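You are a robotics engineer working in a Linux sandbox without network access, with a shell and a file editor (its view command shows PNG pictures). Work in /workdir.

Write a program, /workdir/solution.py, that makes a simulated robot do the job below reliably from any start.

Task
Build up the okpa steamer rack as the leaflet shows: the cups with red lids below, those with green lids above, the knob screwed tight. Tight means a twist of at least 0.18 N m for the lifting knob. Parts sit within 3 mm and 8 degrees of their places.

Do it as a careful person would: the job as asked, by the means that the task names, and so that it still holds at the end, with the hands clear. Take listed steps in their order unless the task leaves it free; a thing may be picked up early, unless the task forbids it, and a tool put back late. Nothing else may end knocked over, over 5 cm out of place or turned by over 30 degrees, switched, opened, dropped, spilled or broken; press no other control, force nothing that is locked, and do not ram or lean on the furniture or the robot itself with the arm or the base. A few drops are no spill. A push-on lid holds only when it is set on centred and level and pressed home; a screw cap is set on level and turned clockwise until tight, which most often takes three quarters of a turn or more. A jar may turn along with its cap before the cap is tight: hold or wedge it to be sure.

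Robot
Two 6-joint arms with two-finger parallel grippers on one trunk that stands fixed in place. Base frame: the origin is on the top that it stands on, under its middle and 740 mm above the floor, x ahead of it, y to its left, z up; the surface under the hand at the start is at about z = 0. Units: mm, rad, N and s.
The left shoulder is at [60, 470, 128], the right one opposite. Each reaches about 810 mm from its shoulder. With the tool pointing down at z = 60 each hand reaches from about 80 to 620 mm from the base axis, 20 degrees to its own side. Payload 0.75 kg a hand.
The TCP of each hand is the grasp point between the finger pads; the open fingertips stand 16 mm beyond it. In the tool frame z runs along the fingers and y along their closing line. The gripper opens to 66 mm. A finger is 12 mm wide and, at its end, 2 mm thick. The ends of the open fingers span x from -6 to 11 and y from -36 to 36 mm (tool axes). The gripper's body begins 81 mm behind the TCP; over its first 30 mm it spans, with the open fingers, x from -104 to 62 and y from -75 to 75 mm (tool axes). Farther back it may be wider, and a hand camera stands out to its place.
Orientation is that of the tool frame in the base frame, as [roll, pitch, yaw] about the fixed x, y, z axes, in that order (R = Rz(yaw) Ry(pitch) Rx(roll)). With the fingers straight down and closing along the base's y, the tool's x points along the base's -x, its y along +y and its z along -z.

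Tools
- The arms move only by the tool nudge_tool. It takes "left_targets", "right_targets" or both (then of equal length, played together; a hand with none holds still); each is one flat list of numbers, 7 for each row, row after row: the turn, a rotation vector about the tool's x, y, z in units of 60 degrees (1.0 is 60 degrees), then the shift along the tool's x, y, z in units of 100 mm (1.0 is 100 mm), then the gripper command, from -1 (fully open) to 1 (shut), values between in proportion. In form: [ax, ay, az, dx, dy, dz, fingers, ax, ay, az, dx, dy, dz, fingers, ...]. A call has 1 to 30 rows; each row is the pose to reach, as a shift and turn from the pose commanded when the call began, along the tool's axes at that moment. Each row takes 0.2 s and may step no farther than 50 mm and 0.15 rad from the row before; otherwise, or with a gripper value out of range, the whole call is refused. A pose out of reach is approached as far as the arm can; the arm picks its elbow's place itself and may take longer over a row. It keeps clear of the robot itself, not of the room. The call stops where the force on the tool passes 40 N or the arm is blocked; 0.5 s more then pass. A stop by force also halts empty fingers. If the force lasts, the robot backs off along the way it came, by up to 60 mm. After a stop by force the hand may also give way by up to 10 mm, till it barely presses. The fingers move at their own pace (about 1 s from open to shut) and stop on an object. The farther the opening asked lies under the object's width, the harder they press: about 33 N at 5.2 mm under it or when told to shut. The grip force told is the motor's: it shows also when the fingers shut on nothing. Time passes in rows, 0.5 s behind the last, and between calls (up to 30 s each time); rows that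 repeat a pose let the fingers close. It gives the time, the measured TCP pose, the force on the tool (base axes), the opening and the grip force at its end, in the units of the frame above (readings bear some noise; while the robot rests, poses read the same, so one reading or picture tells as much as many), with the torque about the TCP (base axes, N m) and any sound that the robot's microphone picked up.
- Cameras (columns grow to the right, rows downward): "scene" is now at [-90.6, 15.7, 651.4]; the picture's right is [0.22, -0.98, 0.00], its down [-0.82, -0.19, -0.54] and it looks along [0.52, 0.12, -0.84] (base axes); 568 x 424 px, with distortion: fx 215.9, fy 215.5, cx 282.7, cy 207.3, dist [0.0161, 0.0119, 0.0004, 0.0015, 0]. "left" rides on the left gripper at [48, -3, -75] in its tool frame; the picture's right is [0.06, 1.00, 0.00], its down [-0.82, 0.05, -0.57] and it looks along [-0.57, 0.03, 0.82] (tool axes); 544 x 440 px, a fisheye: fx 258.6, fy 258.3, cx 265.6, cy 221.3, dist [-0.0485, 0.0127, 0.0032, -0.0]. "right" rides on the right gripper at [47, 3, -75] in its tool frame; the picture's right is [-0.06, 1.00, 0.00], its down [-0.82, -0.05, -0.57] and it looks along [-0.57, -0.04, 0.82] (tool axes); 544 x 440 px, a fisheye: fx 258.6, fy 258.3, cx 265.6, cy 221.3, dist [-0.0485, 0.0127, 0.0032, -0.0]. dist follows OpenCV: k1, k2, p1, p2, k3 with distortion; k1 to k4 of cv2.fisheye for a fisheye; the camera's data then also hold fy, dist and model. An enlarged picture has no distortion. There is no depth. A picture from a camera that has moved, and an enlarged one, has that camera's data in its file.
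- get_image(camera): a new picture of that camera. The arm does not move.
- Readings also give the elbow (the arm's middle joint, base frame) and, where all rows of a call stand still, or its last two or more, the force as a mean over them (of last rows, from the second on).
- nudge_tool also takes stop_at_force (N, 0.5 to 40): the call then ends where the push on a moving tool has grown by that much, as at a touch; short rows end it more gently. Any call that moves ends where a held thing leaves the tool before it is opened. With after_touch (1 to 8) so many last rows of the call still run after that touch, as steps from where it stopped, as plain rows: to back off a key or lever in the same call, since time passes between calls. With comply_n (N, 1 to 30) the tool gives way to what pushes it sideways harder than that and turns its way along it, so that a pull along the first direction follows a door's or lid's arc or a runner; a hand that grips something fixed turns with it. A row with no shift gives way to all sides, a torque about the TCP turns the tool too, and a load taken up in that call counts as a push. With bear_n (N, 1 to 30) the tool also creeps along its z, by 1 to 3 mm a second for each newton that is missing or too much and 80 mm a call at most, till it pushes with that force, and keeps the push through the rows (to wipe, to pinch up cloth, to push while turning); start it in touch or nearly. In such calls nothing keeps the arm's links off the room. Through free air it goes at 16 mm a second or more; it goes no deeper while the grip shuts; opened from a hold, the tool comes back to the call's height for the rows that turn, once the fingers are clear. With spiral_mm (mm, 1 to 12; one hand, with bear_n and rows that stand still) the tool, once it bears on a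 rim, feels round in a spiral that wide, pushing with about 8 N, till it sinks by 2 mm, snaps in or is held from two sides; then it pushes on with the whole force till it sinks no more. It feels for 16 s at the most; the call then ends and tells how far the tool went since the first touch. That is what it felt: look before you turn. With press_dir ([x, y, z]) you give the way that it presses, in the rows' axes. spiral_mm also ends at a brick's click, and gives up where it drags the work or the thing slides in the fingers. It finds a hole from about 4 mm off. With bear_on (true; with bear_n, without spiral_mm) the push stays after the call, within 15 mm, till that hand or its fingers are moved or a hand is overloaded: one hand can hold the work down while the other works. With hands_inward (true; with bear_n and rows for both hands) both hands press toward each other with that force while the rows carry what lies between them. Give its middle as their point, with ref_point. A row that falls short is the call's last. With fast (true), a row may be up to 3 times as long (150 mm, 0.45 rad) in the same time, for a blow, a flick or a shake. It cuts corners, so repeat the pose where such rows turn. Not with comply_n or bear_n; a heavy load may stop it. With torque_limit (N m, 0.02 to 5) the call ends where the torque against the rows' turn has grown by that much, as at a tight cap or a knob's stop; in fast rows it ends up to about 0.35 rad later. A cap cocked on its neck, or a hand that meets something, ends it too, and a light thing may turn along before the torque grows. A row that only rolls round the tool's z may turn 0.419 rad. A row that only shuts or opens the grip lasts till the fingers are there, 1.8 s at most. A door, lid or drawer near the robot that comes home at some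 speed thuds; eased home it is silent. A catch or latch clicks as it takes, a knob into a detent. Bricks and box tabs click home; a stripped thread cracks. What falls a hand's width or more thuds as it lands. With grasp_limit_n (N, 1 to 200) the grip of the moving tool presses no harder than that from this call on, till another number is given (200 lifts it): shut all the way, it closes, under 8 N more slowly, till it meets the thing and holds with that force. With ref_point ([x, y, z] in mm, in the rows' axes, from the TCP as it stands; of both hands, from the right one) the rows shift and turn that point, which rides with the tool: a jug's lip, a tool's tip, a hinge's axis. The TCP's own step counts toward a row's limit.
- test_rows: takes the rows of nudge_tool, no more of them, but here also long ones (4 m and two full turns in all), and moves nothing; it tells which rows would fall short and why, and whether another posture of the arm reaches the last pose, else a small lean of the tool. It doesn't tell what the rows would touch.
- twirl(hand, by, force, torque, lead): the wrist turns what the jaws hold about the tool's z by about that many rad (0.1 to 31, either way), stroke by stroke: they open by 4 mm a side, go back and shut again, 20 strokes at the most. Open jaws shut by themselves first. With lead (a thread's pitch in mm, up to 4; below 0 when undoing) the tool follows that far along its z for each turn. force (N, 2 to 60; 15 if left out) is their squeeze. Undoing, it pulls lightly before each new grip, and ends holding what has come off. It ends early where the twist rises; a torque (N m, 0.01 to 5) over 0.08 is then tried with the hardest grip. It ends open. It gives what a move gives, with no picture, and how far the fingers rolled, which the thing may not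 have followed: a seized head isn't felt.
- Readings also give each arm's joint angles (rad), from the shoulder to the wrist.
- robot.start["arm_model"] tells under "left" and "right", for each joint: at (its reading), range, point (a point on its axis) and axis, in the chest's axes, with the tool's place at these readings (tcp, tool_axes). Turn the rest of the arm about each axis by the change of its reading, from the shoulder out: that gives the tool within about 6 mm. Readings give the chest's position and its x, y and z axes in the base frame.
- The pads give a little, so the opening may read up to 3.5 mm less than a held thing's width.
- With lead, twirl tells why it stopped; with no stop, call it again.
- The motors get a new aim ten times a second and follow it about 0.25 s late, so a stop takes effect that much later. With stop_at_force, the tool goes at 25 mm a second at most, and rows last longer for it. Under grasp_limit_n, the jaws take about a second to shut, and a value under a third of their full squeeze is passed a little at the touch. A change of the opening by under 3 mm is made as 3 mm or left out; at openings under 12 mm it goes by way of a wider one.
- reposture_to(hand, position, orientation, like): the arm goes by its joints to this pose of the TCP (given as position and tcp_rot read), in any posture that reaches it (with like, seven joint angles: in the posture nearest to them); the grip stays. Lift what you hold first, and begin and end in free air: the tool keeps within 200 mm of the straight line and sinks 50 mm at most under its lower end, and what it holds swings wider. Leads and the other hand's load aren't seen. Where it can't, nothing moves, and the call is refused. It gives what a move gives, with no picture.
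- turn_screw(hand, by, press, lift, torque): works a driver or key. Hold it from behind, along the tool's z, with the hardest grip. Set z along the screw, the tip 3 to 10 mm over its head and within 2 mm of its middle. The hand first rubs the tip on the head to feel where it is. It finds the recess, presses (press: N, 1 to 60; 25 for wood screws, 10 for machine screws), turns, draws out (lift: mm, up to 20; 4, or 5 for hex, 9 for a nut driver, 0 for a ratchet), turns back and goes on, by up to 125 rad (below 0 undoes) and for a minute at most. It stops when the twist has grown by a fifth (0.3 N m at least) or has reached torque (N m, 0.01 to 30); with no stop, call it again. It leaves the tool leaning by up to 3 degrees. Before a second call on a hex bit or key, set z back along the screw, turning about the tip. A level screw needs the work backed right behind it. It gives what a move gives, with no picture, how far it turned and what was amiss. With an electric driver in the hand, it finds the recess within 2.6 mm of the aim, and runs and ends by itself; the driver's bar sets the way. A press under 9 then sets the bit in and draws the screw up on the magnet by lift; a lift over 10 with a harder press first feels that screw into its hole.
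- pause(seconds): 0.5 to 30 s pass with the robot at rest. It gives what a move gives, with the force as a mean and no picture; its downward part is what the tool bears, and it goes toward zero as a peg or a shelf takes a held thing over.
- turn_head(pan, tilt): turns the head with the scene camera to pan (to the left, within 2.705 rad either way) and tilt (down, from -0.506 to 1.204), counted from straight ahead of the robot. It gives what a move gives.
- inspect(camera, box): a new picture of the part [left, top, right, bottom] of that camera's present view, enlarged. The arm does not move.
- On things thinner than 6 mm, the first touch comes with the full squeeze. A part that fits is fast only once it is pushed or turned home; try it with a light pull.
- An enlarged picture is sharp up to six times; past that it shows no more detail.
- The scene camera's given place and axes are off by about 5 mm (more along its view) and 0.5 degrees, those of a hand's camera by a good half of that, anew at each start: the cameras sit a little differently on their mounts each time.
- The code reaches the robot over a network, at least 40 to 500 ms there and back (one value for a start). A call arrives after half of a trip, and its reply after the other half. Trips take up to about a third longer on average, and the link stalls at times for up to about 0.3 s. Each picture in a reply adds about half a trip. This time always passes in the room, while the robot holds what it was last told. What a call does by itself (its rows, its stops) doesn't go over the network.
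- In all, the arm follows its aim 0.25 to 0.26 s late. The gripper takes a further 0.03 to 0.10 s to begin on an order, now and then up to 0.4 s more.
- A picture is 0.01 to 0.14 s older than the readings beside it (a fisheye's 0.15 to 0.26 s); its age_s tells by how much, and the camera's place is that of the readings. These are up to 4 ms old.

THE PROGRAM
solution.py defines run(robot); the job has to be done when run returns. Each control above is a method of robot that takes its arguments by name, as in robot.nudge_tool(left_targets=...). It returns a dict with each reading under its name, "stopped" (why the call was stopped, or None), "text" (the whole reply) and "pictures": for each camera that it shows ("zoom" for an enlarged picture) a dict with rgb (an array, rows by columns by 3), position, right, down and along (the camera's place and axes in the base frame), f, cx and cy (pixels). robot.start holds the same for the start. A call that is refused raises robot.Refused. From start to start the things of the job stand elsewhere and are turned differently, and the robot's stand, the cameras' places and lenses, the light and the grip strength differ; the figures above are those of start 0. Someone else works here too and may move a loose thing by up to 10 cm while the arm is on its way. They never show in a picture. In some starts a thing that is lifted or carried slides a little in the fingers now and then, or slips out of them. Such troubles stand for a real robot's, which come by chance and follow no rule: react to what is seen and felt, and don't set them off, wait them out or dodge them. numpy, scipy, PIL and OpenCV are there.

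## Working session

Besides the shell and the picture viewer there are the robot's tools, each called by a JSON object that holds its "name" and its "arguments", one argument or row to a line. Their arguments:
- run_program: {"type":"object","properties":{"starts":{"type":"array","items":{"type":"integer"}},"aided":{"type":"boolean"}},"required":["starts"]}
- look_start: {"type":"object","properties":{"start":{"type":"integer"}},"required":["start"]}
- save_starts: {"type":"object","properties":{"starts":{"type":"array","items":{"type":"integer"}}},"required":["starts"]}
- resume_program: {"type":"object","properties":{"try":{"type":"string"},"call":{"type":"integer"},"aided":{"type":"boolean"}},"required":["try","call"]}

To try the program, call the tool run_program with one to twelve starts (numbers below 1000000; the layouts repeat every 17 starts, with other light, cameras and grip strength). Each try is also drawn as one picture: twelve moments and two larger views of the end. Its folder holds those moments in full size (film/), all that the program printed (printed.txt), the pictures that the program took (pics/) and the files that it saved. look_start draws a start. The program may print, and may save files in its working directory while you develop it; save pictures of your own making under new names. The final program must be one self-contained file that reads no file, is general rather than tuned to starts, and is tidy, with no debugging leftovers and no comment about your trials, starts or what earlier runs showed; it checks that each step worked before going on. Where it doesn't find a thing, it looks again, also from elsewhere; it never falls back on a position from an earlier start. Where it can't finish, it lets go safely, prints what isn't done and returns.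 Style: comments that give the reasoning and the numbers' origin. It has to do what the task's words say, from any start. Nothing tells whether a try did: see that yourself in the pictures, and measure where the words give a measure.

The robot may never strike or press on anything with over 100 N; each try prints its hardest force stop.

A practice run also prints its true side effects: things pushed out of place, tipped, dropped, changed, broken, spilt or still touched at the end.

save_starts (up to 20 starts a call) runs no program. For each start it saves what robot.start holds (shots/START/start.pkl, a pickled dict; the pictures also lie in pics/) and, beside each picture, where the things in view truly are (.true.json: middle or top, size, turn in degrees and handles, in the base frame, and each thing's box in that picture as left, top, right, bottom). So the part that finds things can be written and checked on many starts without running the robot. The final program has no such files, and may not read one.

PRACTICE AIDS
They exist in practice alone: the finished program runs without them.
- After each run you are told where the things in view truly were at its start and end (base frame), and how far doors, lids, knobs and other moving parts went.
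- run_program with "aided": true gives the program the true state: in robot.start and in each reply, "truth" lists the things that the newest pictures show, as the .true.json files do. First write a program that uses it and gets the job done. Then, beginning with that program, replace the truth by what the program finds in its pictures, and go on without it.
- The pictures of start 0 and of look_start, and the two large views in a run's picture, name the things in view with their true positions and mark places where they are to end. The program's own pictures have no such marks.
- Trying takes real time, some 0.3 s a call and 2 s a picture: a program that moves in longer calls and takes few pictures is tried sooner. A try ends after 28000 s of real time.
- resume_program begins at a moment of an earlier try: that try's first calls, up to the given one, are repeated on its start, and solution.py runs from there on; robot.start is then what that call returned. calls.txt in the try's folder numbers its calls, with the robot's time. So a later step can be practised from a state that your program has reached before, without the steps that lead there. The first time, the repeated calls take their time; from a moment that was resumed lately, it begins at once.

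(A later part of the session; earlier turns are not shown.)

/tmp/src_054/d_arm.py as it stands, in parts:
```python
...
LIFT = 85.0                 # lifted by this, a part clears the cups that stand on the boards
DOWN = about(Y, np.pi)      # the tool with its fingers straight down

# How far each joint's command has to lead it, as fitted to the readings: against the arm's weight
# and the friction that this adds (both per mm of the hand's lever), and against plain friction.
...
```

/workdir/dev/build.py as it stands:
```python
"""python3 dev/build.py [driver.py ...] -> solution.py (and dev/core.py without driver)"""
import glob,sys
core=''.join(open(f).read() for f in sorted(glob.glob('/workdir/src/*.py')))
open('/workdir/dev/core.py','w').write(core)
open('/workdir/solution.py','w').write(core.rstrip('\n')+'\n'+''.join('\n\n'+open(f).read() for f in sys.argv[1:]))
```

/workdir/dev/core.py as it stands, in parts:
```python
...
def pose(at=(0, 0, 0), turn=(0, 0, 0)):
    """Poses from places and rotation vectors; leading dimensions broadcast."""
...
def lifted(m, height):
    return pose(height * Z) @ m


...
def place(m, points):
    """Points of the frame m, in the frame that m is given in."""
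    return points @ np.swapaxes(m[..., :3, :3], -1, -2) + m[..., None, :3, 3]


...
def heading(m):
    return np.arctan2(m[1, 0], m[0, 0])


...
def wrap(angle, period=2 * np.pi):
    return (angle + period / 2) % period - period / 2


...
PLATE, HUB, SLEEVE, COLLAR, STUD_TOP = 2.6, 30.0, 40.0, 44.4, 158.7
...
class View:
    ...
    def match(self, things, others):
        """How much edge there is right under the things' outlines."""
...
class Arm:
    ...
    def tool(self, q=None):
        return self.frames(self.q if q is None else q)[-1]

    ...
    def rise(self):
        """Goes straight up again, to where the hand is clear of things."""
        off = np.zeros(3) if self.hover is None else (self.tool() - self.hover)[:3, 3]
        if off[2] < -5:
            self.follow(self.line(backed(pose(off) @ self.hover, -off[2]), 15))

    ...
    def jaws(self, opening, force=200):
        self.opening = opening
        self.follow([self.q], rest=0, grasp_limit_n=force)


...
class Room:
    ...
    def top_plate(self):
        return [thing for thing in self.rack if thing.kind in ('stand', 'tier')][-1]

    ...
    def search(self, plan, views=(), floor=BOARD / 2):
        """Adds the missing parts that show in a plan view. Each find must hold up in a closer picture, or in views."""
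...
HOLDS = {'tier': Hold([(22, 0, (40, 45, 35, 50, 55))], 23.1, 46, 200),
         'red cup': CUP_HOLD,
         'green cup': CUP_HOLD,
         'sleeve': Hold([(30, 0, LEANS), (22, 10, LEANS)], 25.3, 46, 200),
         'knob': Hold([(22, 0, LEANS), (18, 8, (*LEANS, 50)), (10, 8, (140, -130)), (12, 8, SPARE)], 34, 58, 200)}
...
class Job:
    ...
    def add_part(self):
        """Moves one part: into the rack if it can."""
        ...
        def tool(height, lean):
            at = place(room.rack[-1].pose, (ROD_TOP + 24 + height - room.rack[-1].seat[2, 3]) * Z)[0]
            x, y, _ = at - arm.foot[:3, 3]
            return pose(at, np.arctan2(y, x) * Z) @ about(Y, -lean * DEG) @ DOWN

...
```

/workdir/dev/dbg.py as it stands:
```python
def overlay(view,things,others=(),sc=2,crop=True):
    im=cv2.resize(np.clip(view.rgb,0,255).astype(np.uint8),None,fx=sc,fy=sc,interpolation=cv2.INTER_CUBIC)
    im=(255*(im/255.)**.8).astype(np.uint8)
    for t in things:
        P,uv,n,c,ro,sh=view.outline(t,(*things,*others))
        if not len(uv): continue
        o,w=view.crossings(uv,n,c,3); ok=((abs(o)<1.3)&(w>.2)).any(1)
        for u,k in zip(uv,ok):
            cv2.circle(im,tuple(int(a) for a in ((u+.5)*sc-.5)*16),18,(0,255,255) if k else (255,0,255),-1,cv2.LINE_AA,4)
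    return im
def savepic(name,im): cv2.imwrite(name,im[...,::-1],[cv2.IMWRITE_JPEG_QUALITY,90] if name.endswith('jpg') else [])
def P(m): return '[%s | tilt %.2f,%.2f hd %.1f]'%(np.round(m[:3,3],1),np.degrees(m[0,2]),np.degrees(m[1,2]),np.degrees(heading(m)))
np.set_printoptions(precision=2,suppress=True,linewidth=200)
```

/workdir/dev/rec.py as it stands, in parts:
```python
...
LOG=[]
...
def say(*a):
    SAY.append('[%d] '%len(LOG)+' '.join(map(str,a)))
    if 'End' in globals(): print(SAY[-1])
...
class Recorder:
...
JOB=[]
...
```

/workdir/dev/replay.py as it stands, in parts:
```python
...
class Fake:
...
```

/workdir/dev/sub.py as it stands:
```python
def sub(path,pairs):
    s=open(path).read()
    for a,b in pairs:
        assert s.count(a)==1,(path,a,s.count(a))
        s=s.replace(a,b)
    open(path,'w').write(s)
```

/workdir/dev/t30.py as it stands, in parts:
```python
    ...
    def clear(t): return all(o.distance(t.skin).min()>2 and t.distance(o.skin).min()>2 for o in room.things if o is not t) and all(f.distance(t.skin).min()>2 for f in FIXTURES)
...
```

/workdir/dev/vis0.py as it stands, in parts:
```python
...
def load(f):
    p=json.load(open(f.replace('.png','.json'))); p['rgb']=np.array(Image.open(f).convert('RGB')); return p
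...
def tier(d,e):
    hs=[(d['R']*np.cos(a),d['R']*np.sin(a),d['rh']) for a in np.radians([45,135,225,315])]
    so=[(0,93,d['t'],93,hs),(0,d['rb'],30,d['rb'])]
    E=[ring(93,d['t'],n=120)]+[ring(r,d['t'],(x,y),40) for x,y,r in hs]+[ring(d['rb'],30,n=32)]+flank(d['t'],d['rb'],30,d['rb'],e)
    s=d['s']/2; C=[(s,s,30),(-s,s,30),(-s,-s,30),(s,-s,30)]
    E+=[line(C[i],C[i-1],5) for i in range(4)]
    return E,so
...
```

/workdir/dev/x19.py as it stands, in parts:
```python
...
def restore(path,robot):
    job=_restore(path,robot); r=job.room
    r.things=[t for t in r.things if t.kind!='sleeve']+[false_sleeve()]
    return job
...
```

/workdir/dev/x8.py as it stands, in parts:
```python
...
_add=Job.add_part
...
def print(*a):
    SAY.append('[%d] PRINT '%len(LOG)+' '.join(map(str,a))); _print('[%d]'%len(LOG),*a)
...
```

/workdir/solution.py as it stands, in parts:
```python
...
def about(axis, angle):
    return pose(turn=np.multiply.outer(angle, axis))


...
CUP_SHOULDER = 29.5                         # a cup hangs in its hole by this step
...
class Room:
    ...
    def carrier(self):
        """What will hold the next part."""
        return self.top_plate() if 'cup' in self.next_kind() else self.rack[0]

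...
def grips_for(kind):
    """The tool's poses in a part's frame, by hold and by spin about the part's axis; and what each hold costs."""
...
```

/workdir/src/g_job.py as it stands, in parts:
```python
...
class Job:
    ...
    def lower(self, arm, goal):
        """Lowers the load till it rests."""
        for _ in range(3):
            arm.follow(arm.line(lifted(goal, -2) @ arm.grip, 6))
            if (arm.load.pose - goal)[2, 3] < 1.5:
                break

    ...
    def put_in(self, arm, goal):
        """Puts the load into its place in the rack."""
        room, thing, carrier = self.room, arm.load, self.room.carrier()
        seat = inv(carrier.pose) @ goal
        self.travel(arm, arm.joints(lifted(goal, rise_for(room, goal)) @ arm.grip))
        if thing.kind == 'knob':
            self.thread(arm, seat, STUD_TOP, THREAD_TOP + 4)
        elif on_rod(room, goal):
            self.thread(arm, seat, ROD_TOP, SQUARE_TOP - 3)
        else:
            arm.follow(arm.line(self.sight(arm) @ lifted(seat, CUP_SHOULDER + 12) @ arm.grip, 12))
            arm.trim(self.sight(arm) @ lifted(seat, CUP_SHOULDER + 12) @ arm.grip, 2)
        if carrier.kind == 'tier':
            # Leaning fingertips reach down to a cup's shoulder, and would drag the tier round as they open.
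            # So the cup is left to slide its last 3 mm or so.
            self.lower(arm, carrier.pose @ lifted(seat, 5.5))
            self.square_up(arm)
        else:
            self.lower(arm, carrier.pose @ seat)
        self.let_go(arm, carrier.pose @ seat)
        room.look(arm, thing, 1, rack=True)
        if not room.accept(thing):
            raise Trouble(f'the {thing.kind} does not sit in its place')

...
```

{"name": "run_program", "arguments": {
  "starts": [135,159,182,207,146,186]
}}

```text
start 135: the program ran to its end; ended at 830 s after 593 calls; force stops 0; side effects: none; picture: runs/055_start135/film.png
truly, at the start (base frame, mm): steamer stand middle [325.0, 7.0, 80.0], turned -91.0 degrees; steamer tier middle [424.0, 384.0, 24.0], turned -90.0 degrees; red okpa cup middle [53.0, 252.0, 26.0], turned -119.0 degrees; red okpa cup middle [241.0, -268.0, 35.0], turned 131.0 degrees; red okpa cup middle [139.0, 303.0, 26.0], turned -3.0 degrees; red okpa cup middle [478.0, 33.0, 26.0], turned 95.0 degrees; steamer tier middle [445.0, -346.0, 24.0], turned 161.0 degrees; green okpa cup middle [206.0, -361.0, 35.0], turned -124.0 degrees; green okpa cup middle [236.0, 213.0, 35.0], turned 153.0 degrees; green okpa cup middle [114.0, -113.0, 26.0], turned -82.0 degrees; green okpa cup middle [398.0, 183.0, 30.0], turned -105.0 degrees; spacer sleeve middle [370.0, 258.0, 29.0], turned 133.0 degrees; lifting knob middle [494.0, -44.0, 14.0], turned -124.0 degrees; yellow t-shirt middle [300.0, 644.0, 35.0], its own corners (two of the hem, then the upper outer ends) [[295.0, 563.0, 2.0], [277.0, 639.0, 1.0], [398.0, 660.0, 1.0], [227.0, 583.0, 3.0]], the middle of its top edge [353.0, 736.0, 2.0], 17% lying open; right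 cup board middle [362.0, -251.0, 5.0], turned -89.0 degrees; left cup board middle [366.0, 344.0, 5.0], turned -90.0 degrees
truly, at the end (base frame, mm): steamer stand middle [326.0, 6.0, 80.0], turned -91.0 degrees; steamer tier middle [326.0, 6.0, 60.0], turned 179.0 degrees; red okpa cup middle [284.0, 49.0, 44.0], turned -120.0 degrees; red okpa cup middle [283.0, -35.0, 44.0], turned 170.0 degrees; red okpa cup middle [367.0, -37.0, 44.0], turned -43.0 degrees; red okpa cup middle [367.0, 46.0, 44.0], turned 57.0 degrees; steamer tier middle [326.0, 6.0, 130.0], turned 179.0 degrees; green okpa cup middle [366.0, -37.0, 114.0], turned -155.0 degrees; green okpa cup middle [286.0, 49.0, 114.0], turned 154.0 degrees; green okpa cup middle [282.0, -35.0, 114.0], turned -103.0 degrees; green okpa cup middle [368.0, 47.0, 114.0], turned -105.0 degrees; lifting knob middle [326.0, 6.0, 159.0], turned -5.0 degrees; left cup board middle [366.0, 344.0, 5.0], turned -90.0 degrees; yellow t-shirt middle [300.0, 644.0, 35.0], its own corners (two of the hem, then the upper outer ends) [[295.0, 563.0, 2.0], [277.0, 639.0, 1.0], [398.0, 660.0, 1.0], [227.0, 583.0, 3.0]], the middle of its top edge [353.0, 736.0, 2.0], 17% lying open; right cup board middle [362.0, -251.0, 5.0], turned -89.0 degrees
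[593] The rack is built and its knob is tight.
[593] real 1104 cpu 166

start 159: the program ran to its end; ended at 798 s after 619 calls; force stops 0; side effects: none; picture: runs/055_start159/film.png
truly, at the start (base frame, mm): steamer stand middle [268.0, 22.0, 80.0], turned 4.0 degrees; steamer tier middle [462.0, 390.0, 24.0], turned 92.0 degrees; red okpa cup middle [249.0, 438.0, 35.0], turned -176.0 degrees; red okpa cup middle [238.0, -265.0, 35.0], turned 130.0 degrees; red okpa cup middle [205.0, 220.0, 35.0], turned -25.0 degrees; red okpa cup middle [352.0, -146.0, 35.0], turned 21.0 degrees; steamer tier middle [469.0, -350.0, 24.0], turned 126.0 degrees; green okpa cup middle [238.0, -353.0, 35.0], turned 90.0 degrees; green okpa cup middle [85.0, 284.0, 26.0], turned 80.0 degrees; green okpa cup middle [92.0, -111.0, 26.0], turned -44.0 degrees; green okpa cup middle [322.0, 240.0, 35.0], turned -146.0 degrees; spacer sleeve middle [469.0, 148.0, 20.0], turned -48.0 degrees; lifting knob middle [481.0, -14.0, 14.0], turned 110.0 degrees; right cup board middle [360.0, -250.0, 5.0], turned -90.0 degrees; steamer leaflet middle [643.0, 51.0, 133.0], turned -89.0 degrees; left cup board middle [350.0, 345.0, 5.0], turned -86.0 degrees
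truly, at the end (base frame, mm): steamer stand middle [269.0, 22.0, 80.0], turned 4.0 degrees; steamer tier middle [269.0, 22.0, 60.0], turned 3.0 degrees; red okpa cup middle [314.0, -18.0, 44.0], turned 142.0 degrees; red okpa cup middle [226.0, 63.0, 44.0], turned -37.0 degrees; red okpa cup middle [229.0, -23.0, 44.0], turned 51.0 degrees; steamer tier middle [269.0, 22.0, 130.0], turned -176.0 degrees; green okpa cup middle [313.0, -17.0, 114.0], turned 78.0 degrees; green okpa cup middle [307.0, 66.0, 114.0], turned 51.0 degrees; green okpa cup middle [230.0, -24.0, 114.0], turned -67.0 degrees; green okpa cup middle [226.0, 61.0, 114.0], turned -172.0 degrees; lifting knob middle [269.0, 22.0, 159.0], turned 98.0 degrees; yellow t-shirt middle [300.0, 644.0, 35.0], its own corners (two of the hem, then the upper outer ends) [[295.0, 563.0, 2.0], [277.0, 639.0, 1.0], [398.0, 660.0, 1.0], [227.0, 583.0, 3.0]], the middle of its top edge [353.0, 736.0, 2.0], 17% lying open; left cup board middle [350.0, 345.0, 5.0], turned -86.0 degrees; right cup board middle [360.0, -250.0, 5.0], turned -90.0 degrees
[141] Looking again: the right arm stopped short: stopped in row 6 (right hand): the held thing left the tool; the commanded pose is now the measured one.
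[271] Looking again: the left arm stopped short: stopped in row 7 (left hand): the held thing left the tool; the commanded pose is now the measured one.
[619] The rack is built and its knob is tight.
[619] real 1110 cpu 166

start 182: the program ran to its end; ended at 969 s after 599 calls; force stops 1, the hardest at 40 N; side effects: none; picture: runs/055_start182/film.png
truly, at the start (base frame, mm): steamer stand middle [271.0, 96.0, 80.0], turned 176.0 degrees; steamer tier middle [396.0, 396.0, 24.0], turned 93.0 degrees; red okpa cup middle [204.0, 465.0, 35.0], turned 103.0 degrees; red okpa cup middle [20.0, -296.0, 26.0], turned 34.0 degrees; red okpa cup middle [66.0, 237.0, 26.0], turned 124.0 degrees; red okpa cup middle [444.0, -90.0, 25.0], turned -176.0 degrees; steamer tier middle [485.0, -334.0, 24.0], turned 95.0 degrees; green okpa cup middle [261.0, -363.0, 35.0], turned 149.0 degrees; green okpa cup middle [238.0, 379.0, 35.0], turned 130.0 degrees; green okpa cup middle [258.0, -262.0, 35.0], turned -175.0 degrees; green okpa cup middle [482.0, -22.0, 26.0], turned -22.0 degrees; spacer sleeve middle [325.0, 266.0, 29.0], turned 6.0 degrees; lifting knob middle [499.0, 116.0, 14.0], turned 27.0 degrees; yellow t-shirt middle [300.0, 644.0, 35.0], its own corners (two of the hem, then the upper outer ends) [[295.0, 563.0, 2.0], [277.0, 639.0, 1.0], [398.0, 660.0, 1.0], [227.0, 583.0, 3.0]], the middle of its top edge [353.0, 736.0, 2.0], 17% lying open; right cup board middle [354.0, -281.0, 5.0], turned -91.0 degrees; left cup board middle [360.0, 365.0, 5.0], turned -90.0 degrees
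truly, at the end (base frame, mm): steamer stand middle [271.0, 96.0, 80.0], turned 175.0 degrees; steamer tier middle [271.0, 95.0, 60.0], turned 85.0 degrees; red okpa cup middle [310.0, 51.0, 44.0], turned -121.0 degrees; red okpa cup middle [226.0, 58.0, 44.0], turned 156.0 degrees; red okpa cup middle [234.0, 142.0, 44.0], turned 108.0 degrees; steamer tier middle [272.0, 95.0, 130.0], turned 175.0 degrees; green okpa cup middle [309.0, 50.0, 114.0], turned 135.0 degrees; green okpa cup middle [233.0, 141.0, 114.0], turned 87.0 degrees; green okpa cup middle [317.0, 134.0, 114.0], turned -131.0 degrees; green okpa cup middle [226.0, 57.0, 114.0], turned 8.0 degrees; lifting knob middle [271.0, 96.0, 159.0], turned -27.0 degrees; left cup board middle [360.0, 365.0, 5.0], turned -90.0 degrees; yellow t-shirt middle [300.0, 644.0, 35.0], its own corners (two of the hem, then the upper outer ends) [[295.0, 563.0, 2.0], [277.0, 639.0, 1.0], [398.0, 660.0, 1.0], [227.0, 583.0, 3.0]], the middle of its top edge [353.0, 736.0, 2.0], 17% lying open; right cup board middle [354.0, -281.0, 5.0], turned -91.0 degrees
[361] Looking again: the right arm stopped short: stopped in row 1 (right hand): the force on the tool passed its limit at 40 N (the readings are from after the stop); the commanded pose is now the measured one.
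[599] The rack is built and its knob is tight.
[599] real 1260 cpu 176

start 207: the program ran to its end; ended at 1088 s after 683 calls; force stops 0; side effects: none; picture: runs/055_start207/film.png
truly, at the start (base frame, mm): steamer stand middle [311.0, 136.0, 80.0], turned 25.0 degrees; steamer tier middle [418.0, 490.0, 24.0], turned -90.0 degrees; red okpa cup middle [211.0, 587.0, 35.0], turned 1.0 degrees; red okpa cup middle [259.0, -102.0, 35.0], turned -155.0 degrees; red okpa cup middle [101.0, 317.0, 26.0], turned -3.0 degrees; red okpa cup middle [489.0, 88.0, 26.0], turned 173.0 degrees; steamer tier middle [443.0, -281.0, 24.0], turned 174.0 degrees; green okpa cup middle [132.0, -242.0, 26.0], turned 129.0 degrees; green okpa cup middle [213.0, 450.0, 35.0], turned 58.0 degrees; green okpa cup middle [103.0, -23.0, 26.0], turned 113.0 degrees; green okpa cup middle [373.0, 270.0, 25.0], turned -179.0 degrees; spacer sleeve middle [426.0, 279.0, 13.0], turned 0.0 degrees; lifting knob middle [393.0, -60.0, 23.0], turned 149.0 degrees; right cup board middle [360.0, -150.0, 5.0], turned -90.0 degrees; steamer leaflet middle [639.0, 170.0, 133.0], turned -89.0 degrees; left cup board middle [360.0, 450.0, 5.0], turned -90.0 degrees
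truly, at the end (base frame, mm): steamer stand middle [311.0, 136.0, 80.0], turned 25.0 degrees; steamer tier middle [311.0, 136.0, 60.0], turned -153.0 degrees; red okpa cup middle [256.0, 153.0, 44.0], turned -111.0 degrees; red okpa cup middle [368.0, 117.0, 44.0], turned 147.0 degrees; red okpa cup middle [292.0, 80.0, 44.0], turned -166.0 degrees; steamer tier middle [311.0, 136.0, 130.0], turned -65.0 degrees; green okpa cup middle [366.0, 116.0, 114.0], turned 48.0 degrees; green okpa cup middle [331.0, 192.0, 114.0], turned 13.0 degrees; green okpa cup middle [291.0, 81.0, 114.0], turned 141.0 degrees; green okpa cup middle [256.0, 157.0, 114.0], turned 135.0 degrees; lifting knob middle [311.0, 136.0, 159.0], turned 92.0 degrees; left cup board middle [360.0, 450.0, 5.0], turned -90.0 degrees; yellow t-shirt middle [300.0, 744.0, 35.0], its own corners (two of the hem, then the upper outer ends) [[295.0, 663.0, 2.0], [277.0, 739.0, 1.0], [398.0, 760.0, 1.0], [227.0, 683.0, 3.0]], the middle of its top edge [353.0, 836.0, 2.0], 17% lying open; right cup board middle [360.0, -150.0, 5.0], turned -90.0 degrees
[337] Looking again: no sleeve is to be seen.
[683] The rack is built and its knob is tight.
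[683] real 1420 cpu 248

start 146: the program ran to its end; ended at 882 s after 674 calls; force stops 0; side effects: none; picture: runs/055_start146/film.png
truly, at the start (base frame, mm): steamer stand middle [274.0, -39.0, 80.0], turned 4.0 degrees; steamer tier middle [444.0, 298.0, 24.0], turned -180.0 degrees; red okpa cup middle [276.0, 244.0, 35.0], turned -113.0 degrees; red okpa cup middle [240.0, -367.0, 35.0], turned -142.0 degrees; red okpa cup middle [33.0, 331.0, 26.0], turned 79.0 degrees; red okpa cup middle [356.0, -228.0, 35.0], turned 2.0 degrees; steamer tier middle [445.0, -404.0, 24.0], turned -12.0 degrees; green okpa cup middle [252.0, -459.0, 35.0], turned -115.0 degrees; green okpa cup middle [75.0, 167.0, 26.0], turned 152.0 degrees; green okpa cup middle [211.0, -223.0, 35.0], turned -95.0 degrees; green okpa cup middle [365.0, 134.0, 35.0], turned -30.0 degrees; spacer sleeve middle [489.0, 77.0, 20.0], turned 175.0 degrees; lifting knob middle [489.0, 4.0, 14.0], turned -97.0 degrees; yellow t-shirt middle [300.0, 544.0, 35.0], its own corners (two of the hem, then the upper outer ends) [[295.0, 463.0, 2.0], [277.0, 539.0, 1.0], [398.0, 560.0, 1.0], [227.0, 483.0, 3.0]], the middle of its top edge [353.0, 636.0, 2.0], 17% lying open; right cup board middle [347.0, -340.0, 5.0], turned -90.0 degrees; left cup board middle [365.0, 256.0, 5.0], turned -89.0 degrees
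truly, at the end (base frame, mm): steamer stand middle [275.0, -38.0, 80.0], turned 4.0 degrees; steamer tier middle [275.0, -38.0, 60.0], turned 93.0 degrees; red okpa cup middle [318.0, -78.0, 44.0], turned -167.0 degrees; red okpa cup middle [236.0, -82.0, 44.0], turned -16.0 degrees; red okpa cup middle [230.0, 0.0, 44.0], turned 32.0 degrees; steamer tier middle [275.0, -38.0, 130.0], turned 93.0 degrees; green okpa cup middle [318.0, -78.0, 114.0], turned -15.0 degrees; green okpa cup middle [313.0, 6.0, 114.0], turned -148.0 degrees; green okpa cup middle [235.0, -82.0, 114.0], turned -95.0 degrees; green okpa cup middle [231.0, 2.0, 114.0], turned -60.0 degrees; lifting knob middle [275.0, -38.0, 159.0], turned -145.0 degrees; yellow t-shirt middle [300.0, 544.0, 35.0], its own corners (two of the hem, then the upper outer ends) [[295.0, 463.0, 2.0], [277.0, 539.0, 1.0], [398.0, 560.0, 1.0], [227.0, 483.0, 3.0]], the middle of its top edge [353.0, 636.0, 2.0], 17% lying open; right cup board middle [347.0, -340.0, 5.0], turned -90.0 degrees; left cup board middle [365.0, 256.0, 5.0], turned -89.0 degrees
[104] Looking again: the left arm stopped short: stopped in row 5 (left hand): the held thing left the tool; the commanded pose is now the measured one.
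[465] Looking again: the green cup is no longer where it was.
[674] The rack is built and its knob is tight.
[674] real 1242 cpu 171

start 186: the program ran to its end; ended at 836 s after 634 calls; force stops 0; side effects: none; picture: runs/055_start186/film.png
truly, at the start (base frame, mm): steamer stand middle [325.0, 7.0, 80.0], turned -91.0 degrees; steamer tier middle [424.0, 384.0, 24.0], turned -89.0 degrees; red okpa cup middle [53.0, 252.0, 26.0], turned -119.0 degrees; red okpa cup middle [241.0, -267.0, 35.0], turned 131.0 degrees; red okpa cup middle [139.0, 303.0, 26.0], turned -3.0 degrees; red okpa cup middle [478.0, 33.0, 26.0], turned 95.0 degrees; steamer tier middle [445.0, -346.0, 24.0], turned 161.0 degrees; green okpa cup middle [206.0, -361.0, 35.0], turned -124.0 degrees; green okpa cup middle [236.0, 214.0, 35.0], turned 153.0 degrees; green okpa cup middle [114.0, -113.0, 26.0], turned -82.0 degrees; green okpa cup middle [398.0, 183.0, 30.0], turned -105.0 degrees; spacer sleeve middle [370.0, 258.0, 29.0], turned 133.0 degrees; lifting knob middle [494.0, -44.0, 14.0], turned -124.0 degrees; right cup board middle [363.0, -251.0, 5.0], turned -89.0 degrees; left cup board middle [366.0, 344.0, 5.0], turned -89.0 degrees; yellow t-shirt middle [300.0, 644.0, 35.0], its own corners (two of the hem, then the upper outer ends) [[295.0, 563.0, 2.0], [277.0, 639.0, 1.0], [398.0, 661.0, 1.0], [227.0, 583.0, 3.0]], the middle of its top edge [352.0, 736.0, 2.0], 17% lying open
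truly, at the end (base frame, mm): steamer stand middle [326.0, 6.0, 80.0], turned -91.0 degrees; steamer tier middle [326.0, 6.0, 130.0], turned 179.0 degrees; red okpa cup middle [284.0, 50.0, 44.0], turned -120.0 degrees; red okpa cup middle [284.0, -36.0, 44.0], turned 177.0 degrees; red okpa cup middle [366.0, -36.0, 44.0], turned -51.0 degrees; red okpa cup middle [367.0, 47.0, 44.0], turned 61.0 degrees; steamer tier middle [326.0, 6.0, 60.0], turned 179.0 degrees; green okpa cup middle [367.0, -37.0, 114.0], turned -160.0 degrees; green okpa cup middle [285.0, 48.0, 114.0], turned 144.0 degrees; green okpa cup middle [283.0, -35.0, 114.0], turned -108.0 degrees; green okpa cup middle [369.0, 48.0, 114.0], turned -104.0 degrees; lifting knob middle [326.0, 6.0, 159.0], turned -39.0 degrees; left cup board middle [366.0, 344.0, 5.0], turned -89.0 degrees; yellow t-shirt middle [300.0, 644.0, 35.0], its own corners (two of the hem, then the upper outer ends) [[295.0, 563.0, 2.0], [277.0, 639.0, 1.0], [398.0, 661.0, 1.0], [227.0, 583.0, 3.0]], the middle of its top edge [352.0, 736.0, 2.0], 17% lying open; right cup board middle [363.0, -251.0, 5.0], turned -89.0 degrees
[634] The rack is built and its knob is tight.
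[634] real 1144 cpu 169
```

```bash
cd /workdir; python3 - <<'E'
import glob,re,numpy as np,collections
R=collections.defaultdict(list)
for f in sorted(glob.glob('runs/055*/say.txt')):
    cur=[];n={'red':0,'green':0};lean=None;o=[]
    for l in open(f):
        m=re.search(r'TAKE \w+ cup (\w+) cost ([\d.]+).*lean (-?\d+)',l)
        if m: lean=int(m.group(3)); cost=float(m.group(2)); arm=m.group(1)
        m=re.search(r'askew (-?[\d.]+) true ([-\d ]*)',l)
        if m: cur.append(float(m.group(1)))
        if 'ACCEPT?' in l:
            k=l.split()[2]
            if k in n and len(cur)>=2:
                n[k]+=1; c=cur[-1]-cur[-2]; R[lean].append(c); o.append('%d:%.1f>%.1f'%(lean,cur[-2],cur[-1]))
                if abs(c)>.9: print('   ',f[5:17],l.split()[0],k,n[k],arm,'lean',lean,'cost',cost,cur)
            cur=[]
    print(f[5:17],' '.join(o))
for k in sorted(R): a=abs(np.array(R[k])); print(k,len(a),(a>1.2).sum(),a.mean().round(2))
E
awk -F'[][]' '$2>=335 && $2<=400' runs/055_start182/say.txt | cut -c1-260; echo; awk -F'[][]' '$2>=308 && $2<=340' runs/055_start207/say.txt | cut -c1-260
```

```text
055_start135 15:0.4>-0.3 30:-0.3>-0.2 15:-0.4>-0.1 15:-0.0>-0.0 15:-0.2>0.3 15:-0.0>0.2 30:-0.4>-0.1 30:0.1>-0.4
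055_start146 15:-0.0>0.3 15:0.4>0.7 15:0.7>0.5 -30:0.2>0.6 0:-0.0>0.8 15:0.1>0.6 15:0.3>0.3 30:-0.1>0.1
055_start159 15:0.6>0.9 15:-0.6>-0.3 30:-0.5>-0.4 -15:-0.6>-0.5 0:-0.4>0.3 15:0.3>0.4 15:0.4>0.5 30:0.6>0.4
055_start182 15:0.1>0.8 -15:0.4>0.4 -30:0.4>0.4 -30:0.2>0.2 0:-0.1>-0.1 30:0.4>-0.0 45:-0.3>-0.3 15:-0.3>-0.5
055_start186 15:-0.5>-0.8 30:0.2>0.4 15:0.3>0.3 15:-0.1>-0.1 15:-0.2>-0.6 15:0.3>-0.6 30:-0.1>-0.2 30:-0.1>-0.2
    055_start207 [238] red 1 left lean 30 cost 2.5 [0.3, 0.4, 0.9, 0.2, -0.9]
    055_start207 [337] red 4 left lean 30 cost 2.8 [0.9, 0.9, 0.5, 2.6]
055_start207 30:0.2>-0.9 15:-0.5>0.3 -15:0.6>0.8 30:0.5>2.6 0:-0.2>-0.6 0:-0.1>0.1 -15:0.6>0.2 45:-0.1>-0.0
-30 3 0 0.13
-15 4 0 0.18
0 5 0 0.42
15 22 0 0.32
30 12 1 0.45
45 2 0 0.05
[338] look r drift [ 0.2 -0.5 -0.4] [-0.2 -0.1 -0.1] | stand 0.92 by [ 0.1 -0.   0.6] [-0.1 -0.  -0. ] hd -4.3 askew -0.1 true  | load 0.96 by [-0.2 -0.2  1.1] [ 0.2 -0.  -0.1]
[340] dip 7 -> 7.8 [[ -0.8  -1.6 175. ] | tilt -0.45,-3.10 hd 90.0] [-0.2, -1.2, 0.1]
[342] look r drift [-0.  -0.6 -0.9] [-0.3 -0.1 -0.2] | stand 0.90 by [ 0.1 -0.1 -0.2] [-0. -0. -0.] hd -4.3 askew -0.1 true  | load 0.95 by [ 0.5 -0.  -0. ] [0.  0.2 0. ]
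[343] trim 1 [0.8 0.2] [-0.1 -0.1  0. ] -> [ 0.4 -0.5] [-0.1  0.2 -0.2]
[345] look r drift [-0.2 -0.8 -0.8] [-0.2 -0.  -0.3] | stand 0.92 by [-0.  0. -0.] [ 0. -0. -0.] hd -4.3 askew -0.1 true  | load 0.95 by [ 0.1 -0.1 -0.3] [-0.1 -0.   0.1]
[346] dip 8 -> 9.4 [[ -0.8  -0.6 165. ] | tilt -0.57,-2.17 hd 90.5] [-1.2, -2.5, -0.5]
[347] dip 8 -> 6.9 [[ -0.3  -0.1 158. ] | tilt -0.49,-1.61 hd 90.3] [-0.9, 0.0, 0.9]
[348] dip 8 -> 6.6 [[ -0.1   0.  151.4] | tilt -0.47,-1.18 hd 90.3] [-0.5, 1.3, 1.1]
[349] dip 8 -> 9.6 [[ -0.8  -0.7 141.9] | tilt -0.13,0.12 hd 90.4] [-1.3, -6.2, -1.0]
[353] trim 4 [1.  0.7] [-0.1  0.2 -0.4] -> [0.7 0.3] [-0.2  0.1 -0.5]
[354] dip 8 -> 0.3 [[  0.6   1.3 140.8] | tilt -0.34,-0.22 hd 90.3] [-2.0, -6.5, 3.9]
[356] look r drift [ 0.3 -0.6 -0.8] [-0.3 -0.1 -0.2] | stand 0.87 by [0.1 0.1 0. ] [-0.  0. -0.] hd -4.3 askew -0.1 true  | load 0.92 by [-0.6 -0.2  0.6] [ 0.1  1.8 -0.1]
[357] trim 1 [-1.  -1.2] [ 0.8 -0.8 -0.3] -> [-0.6 -0.5] [ 0.9 -0.8 -0.2]
[358] dip 8 -> 8.8 [[ -0.5  -0.4 130.5] | tilt 1.40,2.29 hd 90.0] [-0.5, -2.3, 1.0]
[361] STOP nudge_tool stopped in row 1 (right hand): the force on the tool passed its limit at 40 N (the readings are from after the stop); the commanded pose is now the measured one
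[361] PRINT Looking again: the right arm stopped short: stopped in row 1 (right hand): the force on the tool passed its limit at 40 N (the readings are from after the stop); the commanded pose is now the measured one.
[375] ACCEPT? tier 0.95 [[-0.3 -0.1 -0. ] | tilt 0.07,-0.07 hd 0.1]
[376] SEEN missing [] sightings [7, 7] s(265,91,78) g(474,-26,25) g(251,-264,34) g(253,-365,35) g(233,374,34) k(488,109,17)
[384] TAKE green cup left cost 1.4 at [[233.6 375.    8.6] | tilt -0.34,-0.83 hd -112.1] lean 0 t 585 real 706 cpu 122
[388] look l drift [ 0.8 -1.1  0.5] [-0.1 -0.1 -0. ] | green cup 1.00 by [-0.2 -0.6  0.3] [-0.3 -0.1 -0. ]
[391] look l drift [ 1.2 -1.1  0.2] [-0.  0.  0.] | green cup 1.00 by [ 0. -0.  0.] [-0. -0. -0.]
[396] look l drift [ 0.8 -0.7  0.2] [-0.1  0.1 -0. ] | load 0.98 by [-1.1 -0.4 -0.4] [ 0.5 -0.5 -0. ]
[396] width 55.2
[400] look l drift [ 0.  -0.  -0.2] [ 0.1 -0.   0.1] | stand 0.92 by [0. 0. 0.] [-0. -0. -0.] hd -4.3 askew 0.0 true  | load 0.99 by [0.7 0.6 0.4] [-0.2  0.2 -0.1]

[309] look l drift [ 0.3 -0.  -0.4] [0.4 0.2 0.1] | stand 0.84 by [ 0.3  0.1 -0.1] [-0.  -0.1  0. ] hd 24.6 askew 0.8 true  | red cup 0.98 by [ 0.3  1.1 -0.3] [ 0.1 -1.2  0.2]
[309] ACCEPT? red cup 0.98 [[-0.8  0.6 -0.1] | tilt -0.41,-1.11 hd 15.0]
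[309] TAKE red cup left cost 2.8 at [[256.1 -92.5   8. ] | tilt -0.36,0.03 hd 175.0] lean 30 t 497 real 644 cpu 165
[313] look l drift [-0.5  0.   0.2] [0. 0. 0.] | red cup 0.97 by [-0.5 -0.   0.3] [0. 0. 0.]
[316] look l drift [ 0.   0.4 -0.4] [ 0.1 -0.1  0. ] | red cup 0.97 by [-0.  -0.2  0. ] [-0.2  0.1 -0. ]
[318] trim 1 [0.8 2.3] [ 0.1 -0.2  0.4] -> [-0.  -0.6] [-0.6  0.2  0.3]
[322] look l drift [ 0.   0.4 -0.2] [ 0.1 -0.1  0. ] | load 0.92 by [-3.8  0.3 -2.1] [ 0.1 -1.4 -0.1]
[322] width 54.4
[326] look l drift [ 0.1  1.  -0.3] [-0.1  0.4  0.4] | stand 0.90 by [-0.   0.1  0.3] [ 0.  -0.1 -0. ] hd 24.7 askew 0.9 true  | load 0.95 by [ 0.4 -0.6  0. ] [ 0.3  0.3 -0.6]
[329] look l drift [-0.8  1.  -0.5] [0.1 0.3 0.4] | stand 0.92 by [ 0.2 -0.  -0.1] [ 0.1 -0.   0.1] hd 24.7 askew 0.9 true  | load 0.96 by [-0.4 -0.6  0.3] [-0.   0.4  0. ]
[330] trim 1 [ 2.  -1.4] [-0.4  0.4  0.2] -> [ 0.9 -0.2] [-0.   0.8 -0.2]
[333] look l drift [-0.5  0.5 -0.2] [-0.  -0.1  0.1] | stand 0.95 by [ 0.3  0.2 -0.8] [-0.   0.2  0.1] hd 24.8 askew 0.5 true  | load 0.95 by [ 0.1  0.7 -0.4] [-0.4  0.6  0.5]
[337] look l drift [-0.8  0.3 -1.1] [ 0.2 -0.1  0.1] | stand 0.89 by [-0.4  0.   0. ] [0.1 0.  0. ] hd 24.8 askew 2.6 true  | red cup 0.78 by [ 1.   0.9 -0. ] [ 0.1 -0.4  2.1]
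[337] ACCEPT? red cup 0.78 [[1.4 0.1 0. ] | tilt -0.23,-0.41 hd 180.0]
[337] PRINT Looking again: no sleeve is to be seen.
```

```bash
cd /workdir; cat > /tmp/t4.py <<'E'
import sys,re; sys.path.insert(0,'/workdir/dev')
from replay import *; import replay as RP
RP.savepic=lambda *a: None; RP.say=lambda *a: None; RP.VERBOSE=0
RP.overlay=lambda *a: np.zeros((2,2,3),np.uint8)
def askew(r): return np.degrees(wrap(heading(inv(r.rack[0].pose)@r.top_plate().pose),np.pi/2))
OUT={}
def let_go(self,arm,goal):
    r=self.room; thing=arm.load; tier=r.top_plate()
    def tip():
        t=thing.pose@arm.true_grip if arm.load else None
        pts=np.array([(x,y*arm.width/2,16) for x in (-6,11) for y in (-1,1)])
        return (place(inv(tier.pose)@t,pts)[:,2]-PLATE).min()
    OUT.update(a=askew(r),tip=tip(),cup=(inv(goal)@thing.pose)[2,3],lean=np.degrees(np.arctan2(np.cross(arm.grip[:3,2],arm.grip[:3,1])[2],-arm.grip[2,2])),F=arm.reply[arm.name+'_ft_force'][2])
    t0=arm.tool(); arm.load=None; thing.pose=goal
    arm.jaws(HOLDS[thing.kind].opening); OUT['open']=(inv(t0)@arm.tool())[1,3],(arm.tool()-t0)[2,3]
    arm.rise(); OUT['rise']=(inv(t0)@arm.tool())[1,3]
Job.let_go=let_go
_lower=Job.lower
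for run in sys.argv[1:]:
    run='/workdir/'+run
    Job.lower=(lambda s,arm,goal:_lower(s,arm,lifted(goal,-2.5))) if '052' in run else _lower
    for l in open(run+'/say.txt'):
        m=re.match(r'\[(\d+)\] TAKE \w+ cup',l)
        if not m: continue
        cps=[c for c in sorted(int(os.path.basename(f)[3:6]) for f in glob.glob(run+'/cp_???.pkl')) if c<=int(m.group(1))]
        try:
            fake=Fake(run,cps[-1]); os.makedirs('/tmp/rp',exist_ok=True); os.chdir('/tmp/rp'); rec=Recorder(fake); LOG[:]=fake.log[:fake.i]
            job=restore(run+'/cp_%03d.pkl'%cps[-1],rec); RP.JOB[:]=[job]; OUT.clear(); n=len(job.room.rack)
            RP._add(job) if hasattr(RP,'_add') else job.add_part()
            if len(job.room.rack)>n: print(run[-12:],cps[-1],'lean %3.0f tip %.1f cup %.1f Fz %.1f open y %.1f z %.1f rise y %.1f  drag %.1f'%(OUT['lean'],OUT['tip'],OUT['cup'],OUT['F'],*OUT['open'],OUT['rise'],askew(job.room)-OUT['a']),flush=True)
        except (End,Trouble) as e: print(run[-12:],cps[-1],'--',str(e)[:50])
E
(timeout 500 python3 /tmp/t4.py runs/052_start173 runs/052_start207 runs/052_start224 runs/052_start241 runs/055_start135 > /tmp/a.txt 2>&1 &); timeout 500 python3 /tmp/t4.py runs/055_start207 runs/055_start186 runs/055_start159 > /tmp/b.txt 2>&1; sleep 5; cat /tmp/a.txt /tmp/b.txt | sort -k6,6 -n | cut -c1-150
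python3 - <<'E'
import pickle
L=pickle.load(open('/workdir/runs/055_start182/log.pkl','rb'))
for i in range(356,365):
    n,k,r=L[i]
    t=k.get('right_targets')
    print(i+1,n,len(t)//7 if t else '',[round(x,3) for x in t[:7]] if t else '',[round(x,3) for x in t[-7:]] if t else '',r.get('right_position'),r.get('right_ft_force'),r.get('right_grip_width'),r.get('time_s'))
print(L[360][2]['text'][:600])
E
```

```text
055_start207 204 lean  30 tip -2.3 cup 0.2 Fz 4.1 open y -0.4 z 0.6 rise y 0.3  drag -1.0
052_start207 207 lean  30 tip -2.1 cup -1.3 Fz 3.7 open y 0.6 z -0.5 rise y 3.7  drag -0.6
052_start173 227 lean  30 tip -1.1 cup 0.2 Fz 7.4 open y -0.5 z 0.8 rise y 1.6  drag -1.9
052_start241 215 lean  30 tip -0.6 cup 0.2 Fz 2.4 open y -0.0 z -0.1 rise y 0.8  drag -0.7
052_start224 239 lean  30 tip -0.4 cup 0.9 Fz 10.0 open y -2.6 z 0.2 rise y -2.7  drag -0.9
052_start207 313 lean  31 tip -0.3 cup 0.5 Fz 3.0 open y 0.1 z -0.6 rise y 0.2  drag 2.4
055_start207 309 lean  30 tip -0.1 cup 3.8 Fz 4.5 open y 1.4 z 0.4 rise y 1.6  drag 2.1
052_start173 162 -- log has get_image at 184, asked nudge_tool
052_start173 329 -- the red cup is no longer where it was
055_start159 126 -- the right arm stopped short: stopped in row 6 (rig
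055_start159 258 -- the left arm stopped short: stopped in row 7 (left
052_start224 357 lean  30 tip 0.1 cup 2.6 Fz 4.4 open y -0.2 z -0.2 rise y 1.5  drag 1.0
055_start186 170 lean  30 tip 0.6 cup 1.6 Fz 2.2 open y -0.5 z 0.1 rise y 1.8  drag 0.2
055_start186 490 lean  30 tip 0.6 cup 2.8 Fz 2.4 open y -0.2 z -0.4 rise y 2.0  drag -0.2
052_start173 361 lean  45 tip 1.0 cup 4.4 Fz 1.5 open y -0.9 z -0.7 rise y 0.2  drag -2.2
052_start224 322 lean -17 tip 1.0 cup -0.4 Fz 6.1 open y 0.0 z 0.4 rise y -1.0  drag 0.3
052_start241 307 lean  30 tip 1.2 cup 0.2 Fz 3.2 open y -0.4 z -0.3 rise y 0.4  drag 0.2
052_start173 302 lean -16 tip 1.3 cup 0.9 Fz 3.3 open y 0.5 z -1.2 rise y 0.2  drag -0.6
055_start159 428 lean  15 tip 1.3 cup -0.2 Fz -0.6 open y 1.0 z -1.2 rise y 1.1  drag 0.0
052_start173 263 lean  14 tip 1.4 cup -0.2 Fz 5.4 open y -0.4 z -0.1 rise y -0.9  drag 0.5
055_start159 229 lean  30 tip 1.4 cup 1.8 Fz 1.7 open y 0.4 z -1.5 rise y 0.8  drag 0.1
055_start207 567 lean  46 tip 1.4 cup 1.9 Fz 3.0 open y 0.8 z -0.7 rise y 0.2  drag 0.1
055_start186 453 lean  14 tip 1.5 cup 2.2 Fz -1.1 open y -1.1 z 2.2 rise y -1.6  drag -0.8
055_start135 383 lean  14 tip 2.0 cup 2.6 Fz 3.0 open y 0.7 z -0.5 rise y 1.0  drag 0.4
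052_start241 245 lean  15 tip 2.1 cup 0.7 Fz 3.1 open y 0.9 z -1.6 rise y -0.1  drag 0.3
055_start186 210 lean  15 tip 2.1 cup 2.1 Fz 3.1 open y 0.5 z -0.7 rise y 0.4  drag 0.0
055_start186 263 lean  15 tip 2.4 cup 1.3 Fz 1.2 open y 0.5 z -3.1 rise y -0.6  drag -0.1
052_start224 277 lean  14 tip 2.6 cup 1.0 Fz 1.1 open y 0.9 z -0.3 rise y 0.3  drag 0.4
052_start241 277 lean -16 tip 2.6 cup 1.2 Fz 3.0 open y -0.2 z -1.4 rise y 0.6  drag 0.0
055_start135 261 lean  14 tip 2.6 cup 2.2 Fz 1.9 open y 0.8 z -2.4 rise y -1.3  drag -0.0
055_start159 473 lean  16 tip 2.6 cup -0.9 Fz 3.1 open y 0.1 z -0.9 rise y 0.1  drag 0.0
055_start159 161 lean  15 tip 2.7 cup 2.7 Fz 2.4 open y 0.8 z -3.4 rise y 0.6  drag 0.4
055_start135 448 lean  30 tip 2.8 cup 2.5 Fz 3.0 open y 0.2 z -0.5 rise y 2.1  drag 0.3
055_start186 133 lean  15 tip 3.0 cup 2.4 Fz 2.6 open y 0.4 z 0.2 rise y -0.1  drag -0.3
055_start207 539 lean -14 tip 3.5 cup 2.4 Fz 2.2 open y -0.2 z -0.7 rise y -0.1  drag -0.4
055_start135 207 lean  15 tip 3.6 cup 2.8 Fz 2.9 open y 0.4 z -0.4 rise y -1.0  drag 0.3
052_start207 249 lean  15 tip 3.7 cup 0.1 Fz 3.5 open y -0.6 z -0.1 rise y -0.5  drag 0.4
055_start159 193 lean  15 tip 3.7 cup 2.2 Fz -1.2 open y 0.4 z 0.0 rise y 1.8  drag 0.2
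055_start135 165 lean  33 tip 4.0 cup 4.4 Fz 0.2 open y -2.2 z 0.7 rise y -1.8  drag 0.1
055_start159 506 lean  29 tip 4.0 cup 4.0 Fz 2.3 open y 0.6 z -2.3 rise y 1.6  drag -0.2
052_start207 281 lean -16 tip 4.5 cup 0.9 Fz 2.6 open y -0.4 z -0.4 rise y -0.3  drag 0.2
055_start207 471 lean   7 tip 4.6 cup 3.3 Fz 2.2 open y -0.2 z -0.6 rise y -0.4  drag -0.3
055_start186 517 lean  29 tip 4.8 cup 3.2 Fz 3.0 open y -0.0 z -1.5 rise y -1.5  drag -0.1
055_start207 238 lean  15 tip 4.8 cup 1.6 Fz -1.4 open y -0.1 z 0.6 rise y -0.5  drag 0.8
055_start207 281 lean -16 tip 5.5 cup 3.3 Fz 2.4 open y 0.7 z -1.2 rise y -0.1  drag 0.2
055_start207 507 lean  -1 tip 5.7 cup 2.3 Fz 2.6 open y 0.4 z -0.3 rise y 0.6  drag 0.3
055_start159 391 lean  -1 tip 5.9 cup 3.6 Fz 2.8 open y 0.1 z -0.6 rise y 0.8  drag 0.7
055_start159 287 lean -15 tip 6.4 cup 3.3 Fz 1.9 open y -0.2 z -0.4 rise y 0.5  drag 0.1
055_start186 421 lean  12 tip 6.4 cup 3.4 Fz 2.8 open y 0.2 z -0.8 rise y -2.8  drag -0.4
055_start135 417 lean  14 tip 6.9 cup 4.7 Fz 2.7 open y 0.3 z -0.9 rise y -2.2  drag 0.2
055_start135 130 lean  15 tip 7.6 cup 4.1 Fz 3.3 open y 0.0 z -1.3 rise y 4.2  drag -0.7
357 nudge_tool 3 [0.007, 0.009, 0.008, 0.022, -0.009, -0.003, 1.0] [0.007, 0.009, 0.008, 0.022, -0.009, -0.003, 1.0] [275.2, 94.9, 161.4] [-1.7, -8.0, 2.3] 23.3 555.2
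358 nudge_tool 5 [-0.002, -0.003, 0.002, -0.016, 0.0, -0.017, 1.0] [0.002, 0.004, -0.002, 0.02, -0.0, 0.022, 1.0] [274.3, 94.4, 153.9] [-0.5, -2.3, 1.0] 23.3 557.1
359 nudge_tool 6 [-0.002, -0.008, -0.004, 0.065, -0.011, 0.053, 1.0] [-0.009, -0.041, 0.002, 0.156, -0.02, 0.142, 1.0] [274.6, 94.2, 137.0] [-0.5, -0.1, 9.5] 23.3 559.1
360 nudge_tool 1 [-0.0, -0.0, -0.0, 0.0, 0.0, 0.0, -0.394] [-0.0, -0.0, -0.0, 0.0, 0.0, 0.0, -0.394] [273.7, 94.2, 136.0] [0.1, -1.0, 3.8] 46.4 560.5
361 nudge_tool 7 [-0.02, -0.028, 0.015, -0.308, 0.032, -0.279, -0.394] [-0.015, -0.0, 0.021, -0.689, 0.027, -0.65, -0.394] [274.5, 94.6, 138.2] [0.3, -2.7, -0.1] 46.4 561.5
362 pause    [274.5, 94.7, 138.1] [0.4, 2.3, 0.6] 46.4 563.4
363 reposture_to    [274.7, 94.3, 138.2] [-0.2, -0.3, -0.6] 46.4 564.4
364 nudge_tool 7 [-0.008, -0.01, 0.015, -0.213, 0.001, -0.179, -0.394] [-0.008, 0.022, 0.025, -0.583, 0.014, -0.537, -0.394] [274.4, 95.2, 202.8] [-0.1, -0.5, -4.4] 46.4 566.6
365 nudge_tool 21 [0.025, 0.017, 0.005, 0.009, -0.196, 0.035, -0.394] [0.345, 0.711, 0.613, 1.52, -4.697, -2.676, -0.394] [336.9, -464.8, 262.2] [6.9, -0.3, 4.1] 46.4 571.6
time_s: 561.5
left_position: [332.2, 478.1, 262.7]
left_tcp_rot: [3.114, 0.039, 3.116]
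left_ft_force: [2.1, 0.2, 1.6]
left_ft_torque: [-0.02, 0.18, -0.01]
left_grip_width: 46.4
left_grip_force: 0.0
left_joint angles: [-0.01, -0.307, 0.0, 1.778, -0.028, 1.632, -0.038]
left_elbow: [25.9, 469.9, 432.0]
right_position: [274.5, 94.6, 138.2]
right_tcp_rot: [3.089, 0.82, -2.508]
right_ft_force: [0.3, -2.7, -0.1]
right_ft_torque: [0.12, 0.06, 0.09]
right_grip_width: 46.4
right_grip_force: 0.1
right_joint angles: [1.354, 0.494, 0.0, 1.381, -0.749, 0.707, 1.14]
right_elbow: [101.9, -280.0, 364.1]
right 
```

```bash
cd /workdir; PYTHONPATH=$PYTHONPATH:dev python3 - <<'E'
from sub import sub
sub('src/g_job.py',[
("""            # Leaning fingertips reach down to a cup's shoulder, and would drag the tier round as they open.
            # So the cup is left to slide its last 3 mm or so.
            self.lower(arm, carrier.pose @ lifted(seat, 5.5))
""","""            # Fingertips that touch the tier drag it round as they open. So they stop a good 3 mm over it,
            # though lower aims 2 mm deep and the arm sags by one more; the cup slides the rest of the way.
            over_plate = place(arm.true_grip, FINGERTIPS)[:, 2].min() - CUP_SHOULDER
            self.lower(arm, carrier.pose @ lifted(seat, max(6.5 - over_plate, 3)))
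"""),
])
sub('src/d_arm.py',[
("""DOWN = about(Y, np.pi)      # the tool with its fingers straight down
""","""DOWN = about(Y, np.pi)      # the tool with its fingers straight down
FINGERTIPS = np.array(list(itertools.product((-6, 11), (-36, 36), [16])))       # their corners, as the task gives them
"""),
])
E
python3 dev/build.py; diff /tmp/sol_clean_054.py solution.py; awk 'length>120' solution.py; grep -n -E "pickle|say\(|truth|open\(|RESUME|start[0-9]|trial" solution.py
python3 - <<'E'
exec(open('/workdir/solution.py').read())
g,c=grips_for('red cup'); i=0
for h,b,leans in HOLDS['red cup'].seats[:3]:
    print(h,b,[(l,round(float(max(6.5-(place(g[i+k,0],FINGERTIPS)[:,2].min()-CUP_SHOULDER),3)),1)) for k,l in enumerate(leans)]); i+=len(leans)
E
cp solution.py /tmp/sol_clean_056.py; md5sum solution.py; ls runs | tail -3
```

```text
669a670
> FINGERTIPS = np.array(list(itertools.product((-6, 11), (-36, 36), [16])))       # their corners, as the task gives them
1739,1740c1740,1743
<             # A cup is not pressed down, or the opening fingers would land on the tier and drag it round.
<             self.lower(arm, carrier.pose @ lifted(seat, 3))
---
>             # Fingertips that touch the tier drag it round as they open. So they stop a good 3 mm over it,
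>             # though lower aims 2 mm deep and the arm sags by one more; the cup slides the rest of the way.
>             over_plate = place(arm.true_grip, FINGERTIPS)[:, 2].min() - CUP_SHOULDER
>             self.lower(arm, carrier.pose @ lifted(seat, max(6.5 - over_plate, 3)))
49 0 [(0, 3.0), (15, 5.3), (-15, 4.0), (30, 6.4), (-30, 3.9), (45, 6.1), (-45, 3.0), (55, 5.2), (65, 3.7), (75, 3.0), (90, 3.0)]
52 0 [(0, 3.0), (15, 3.0), (-15, 3.0), (30, 3.4), (-30, 3.0), (45, 3.1), (-45, 3.0), (55, 3.0), (65, 3.0), (75, 3.0), (90, 3.0)]
47 6 [(55, 3.7), (65, 3.2), (75, 3.0), (90, 3.0)]
12f9de5ce14acdd7a090a74a24d03b28  solution.py
055_start182
055_start186
055_start207
```

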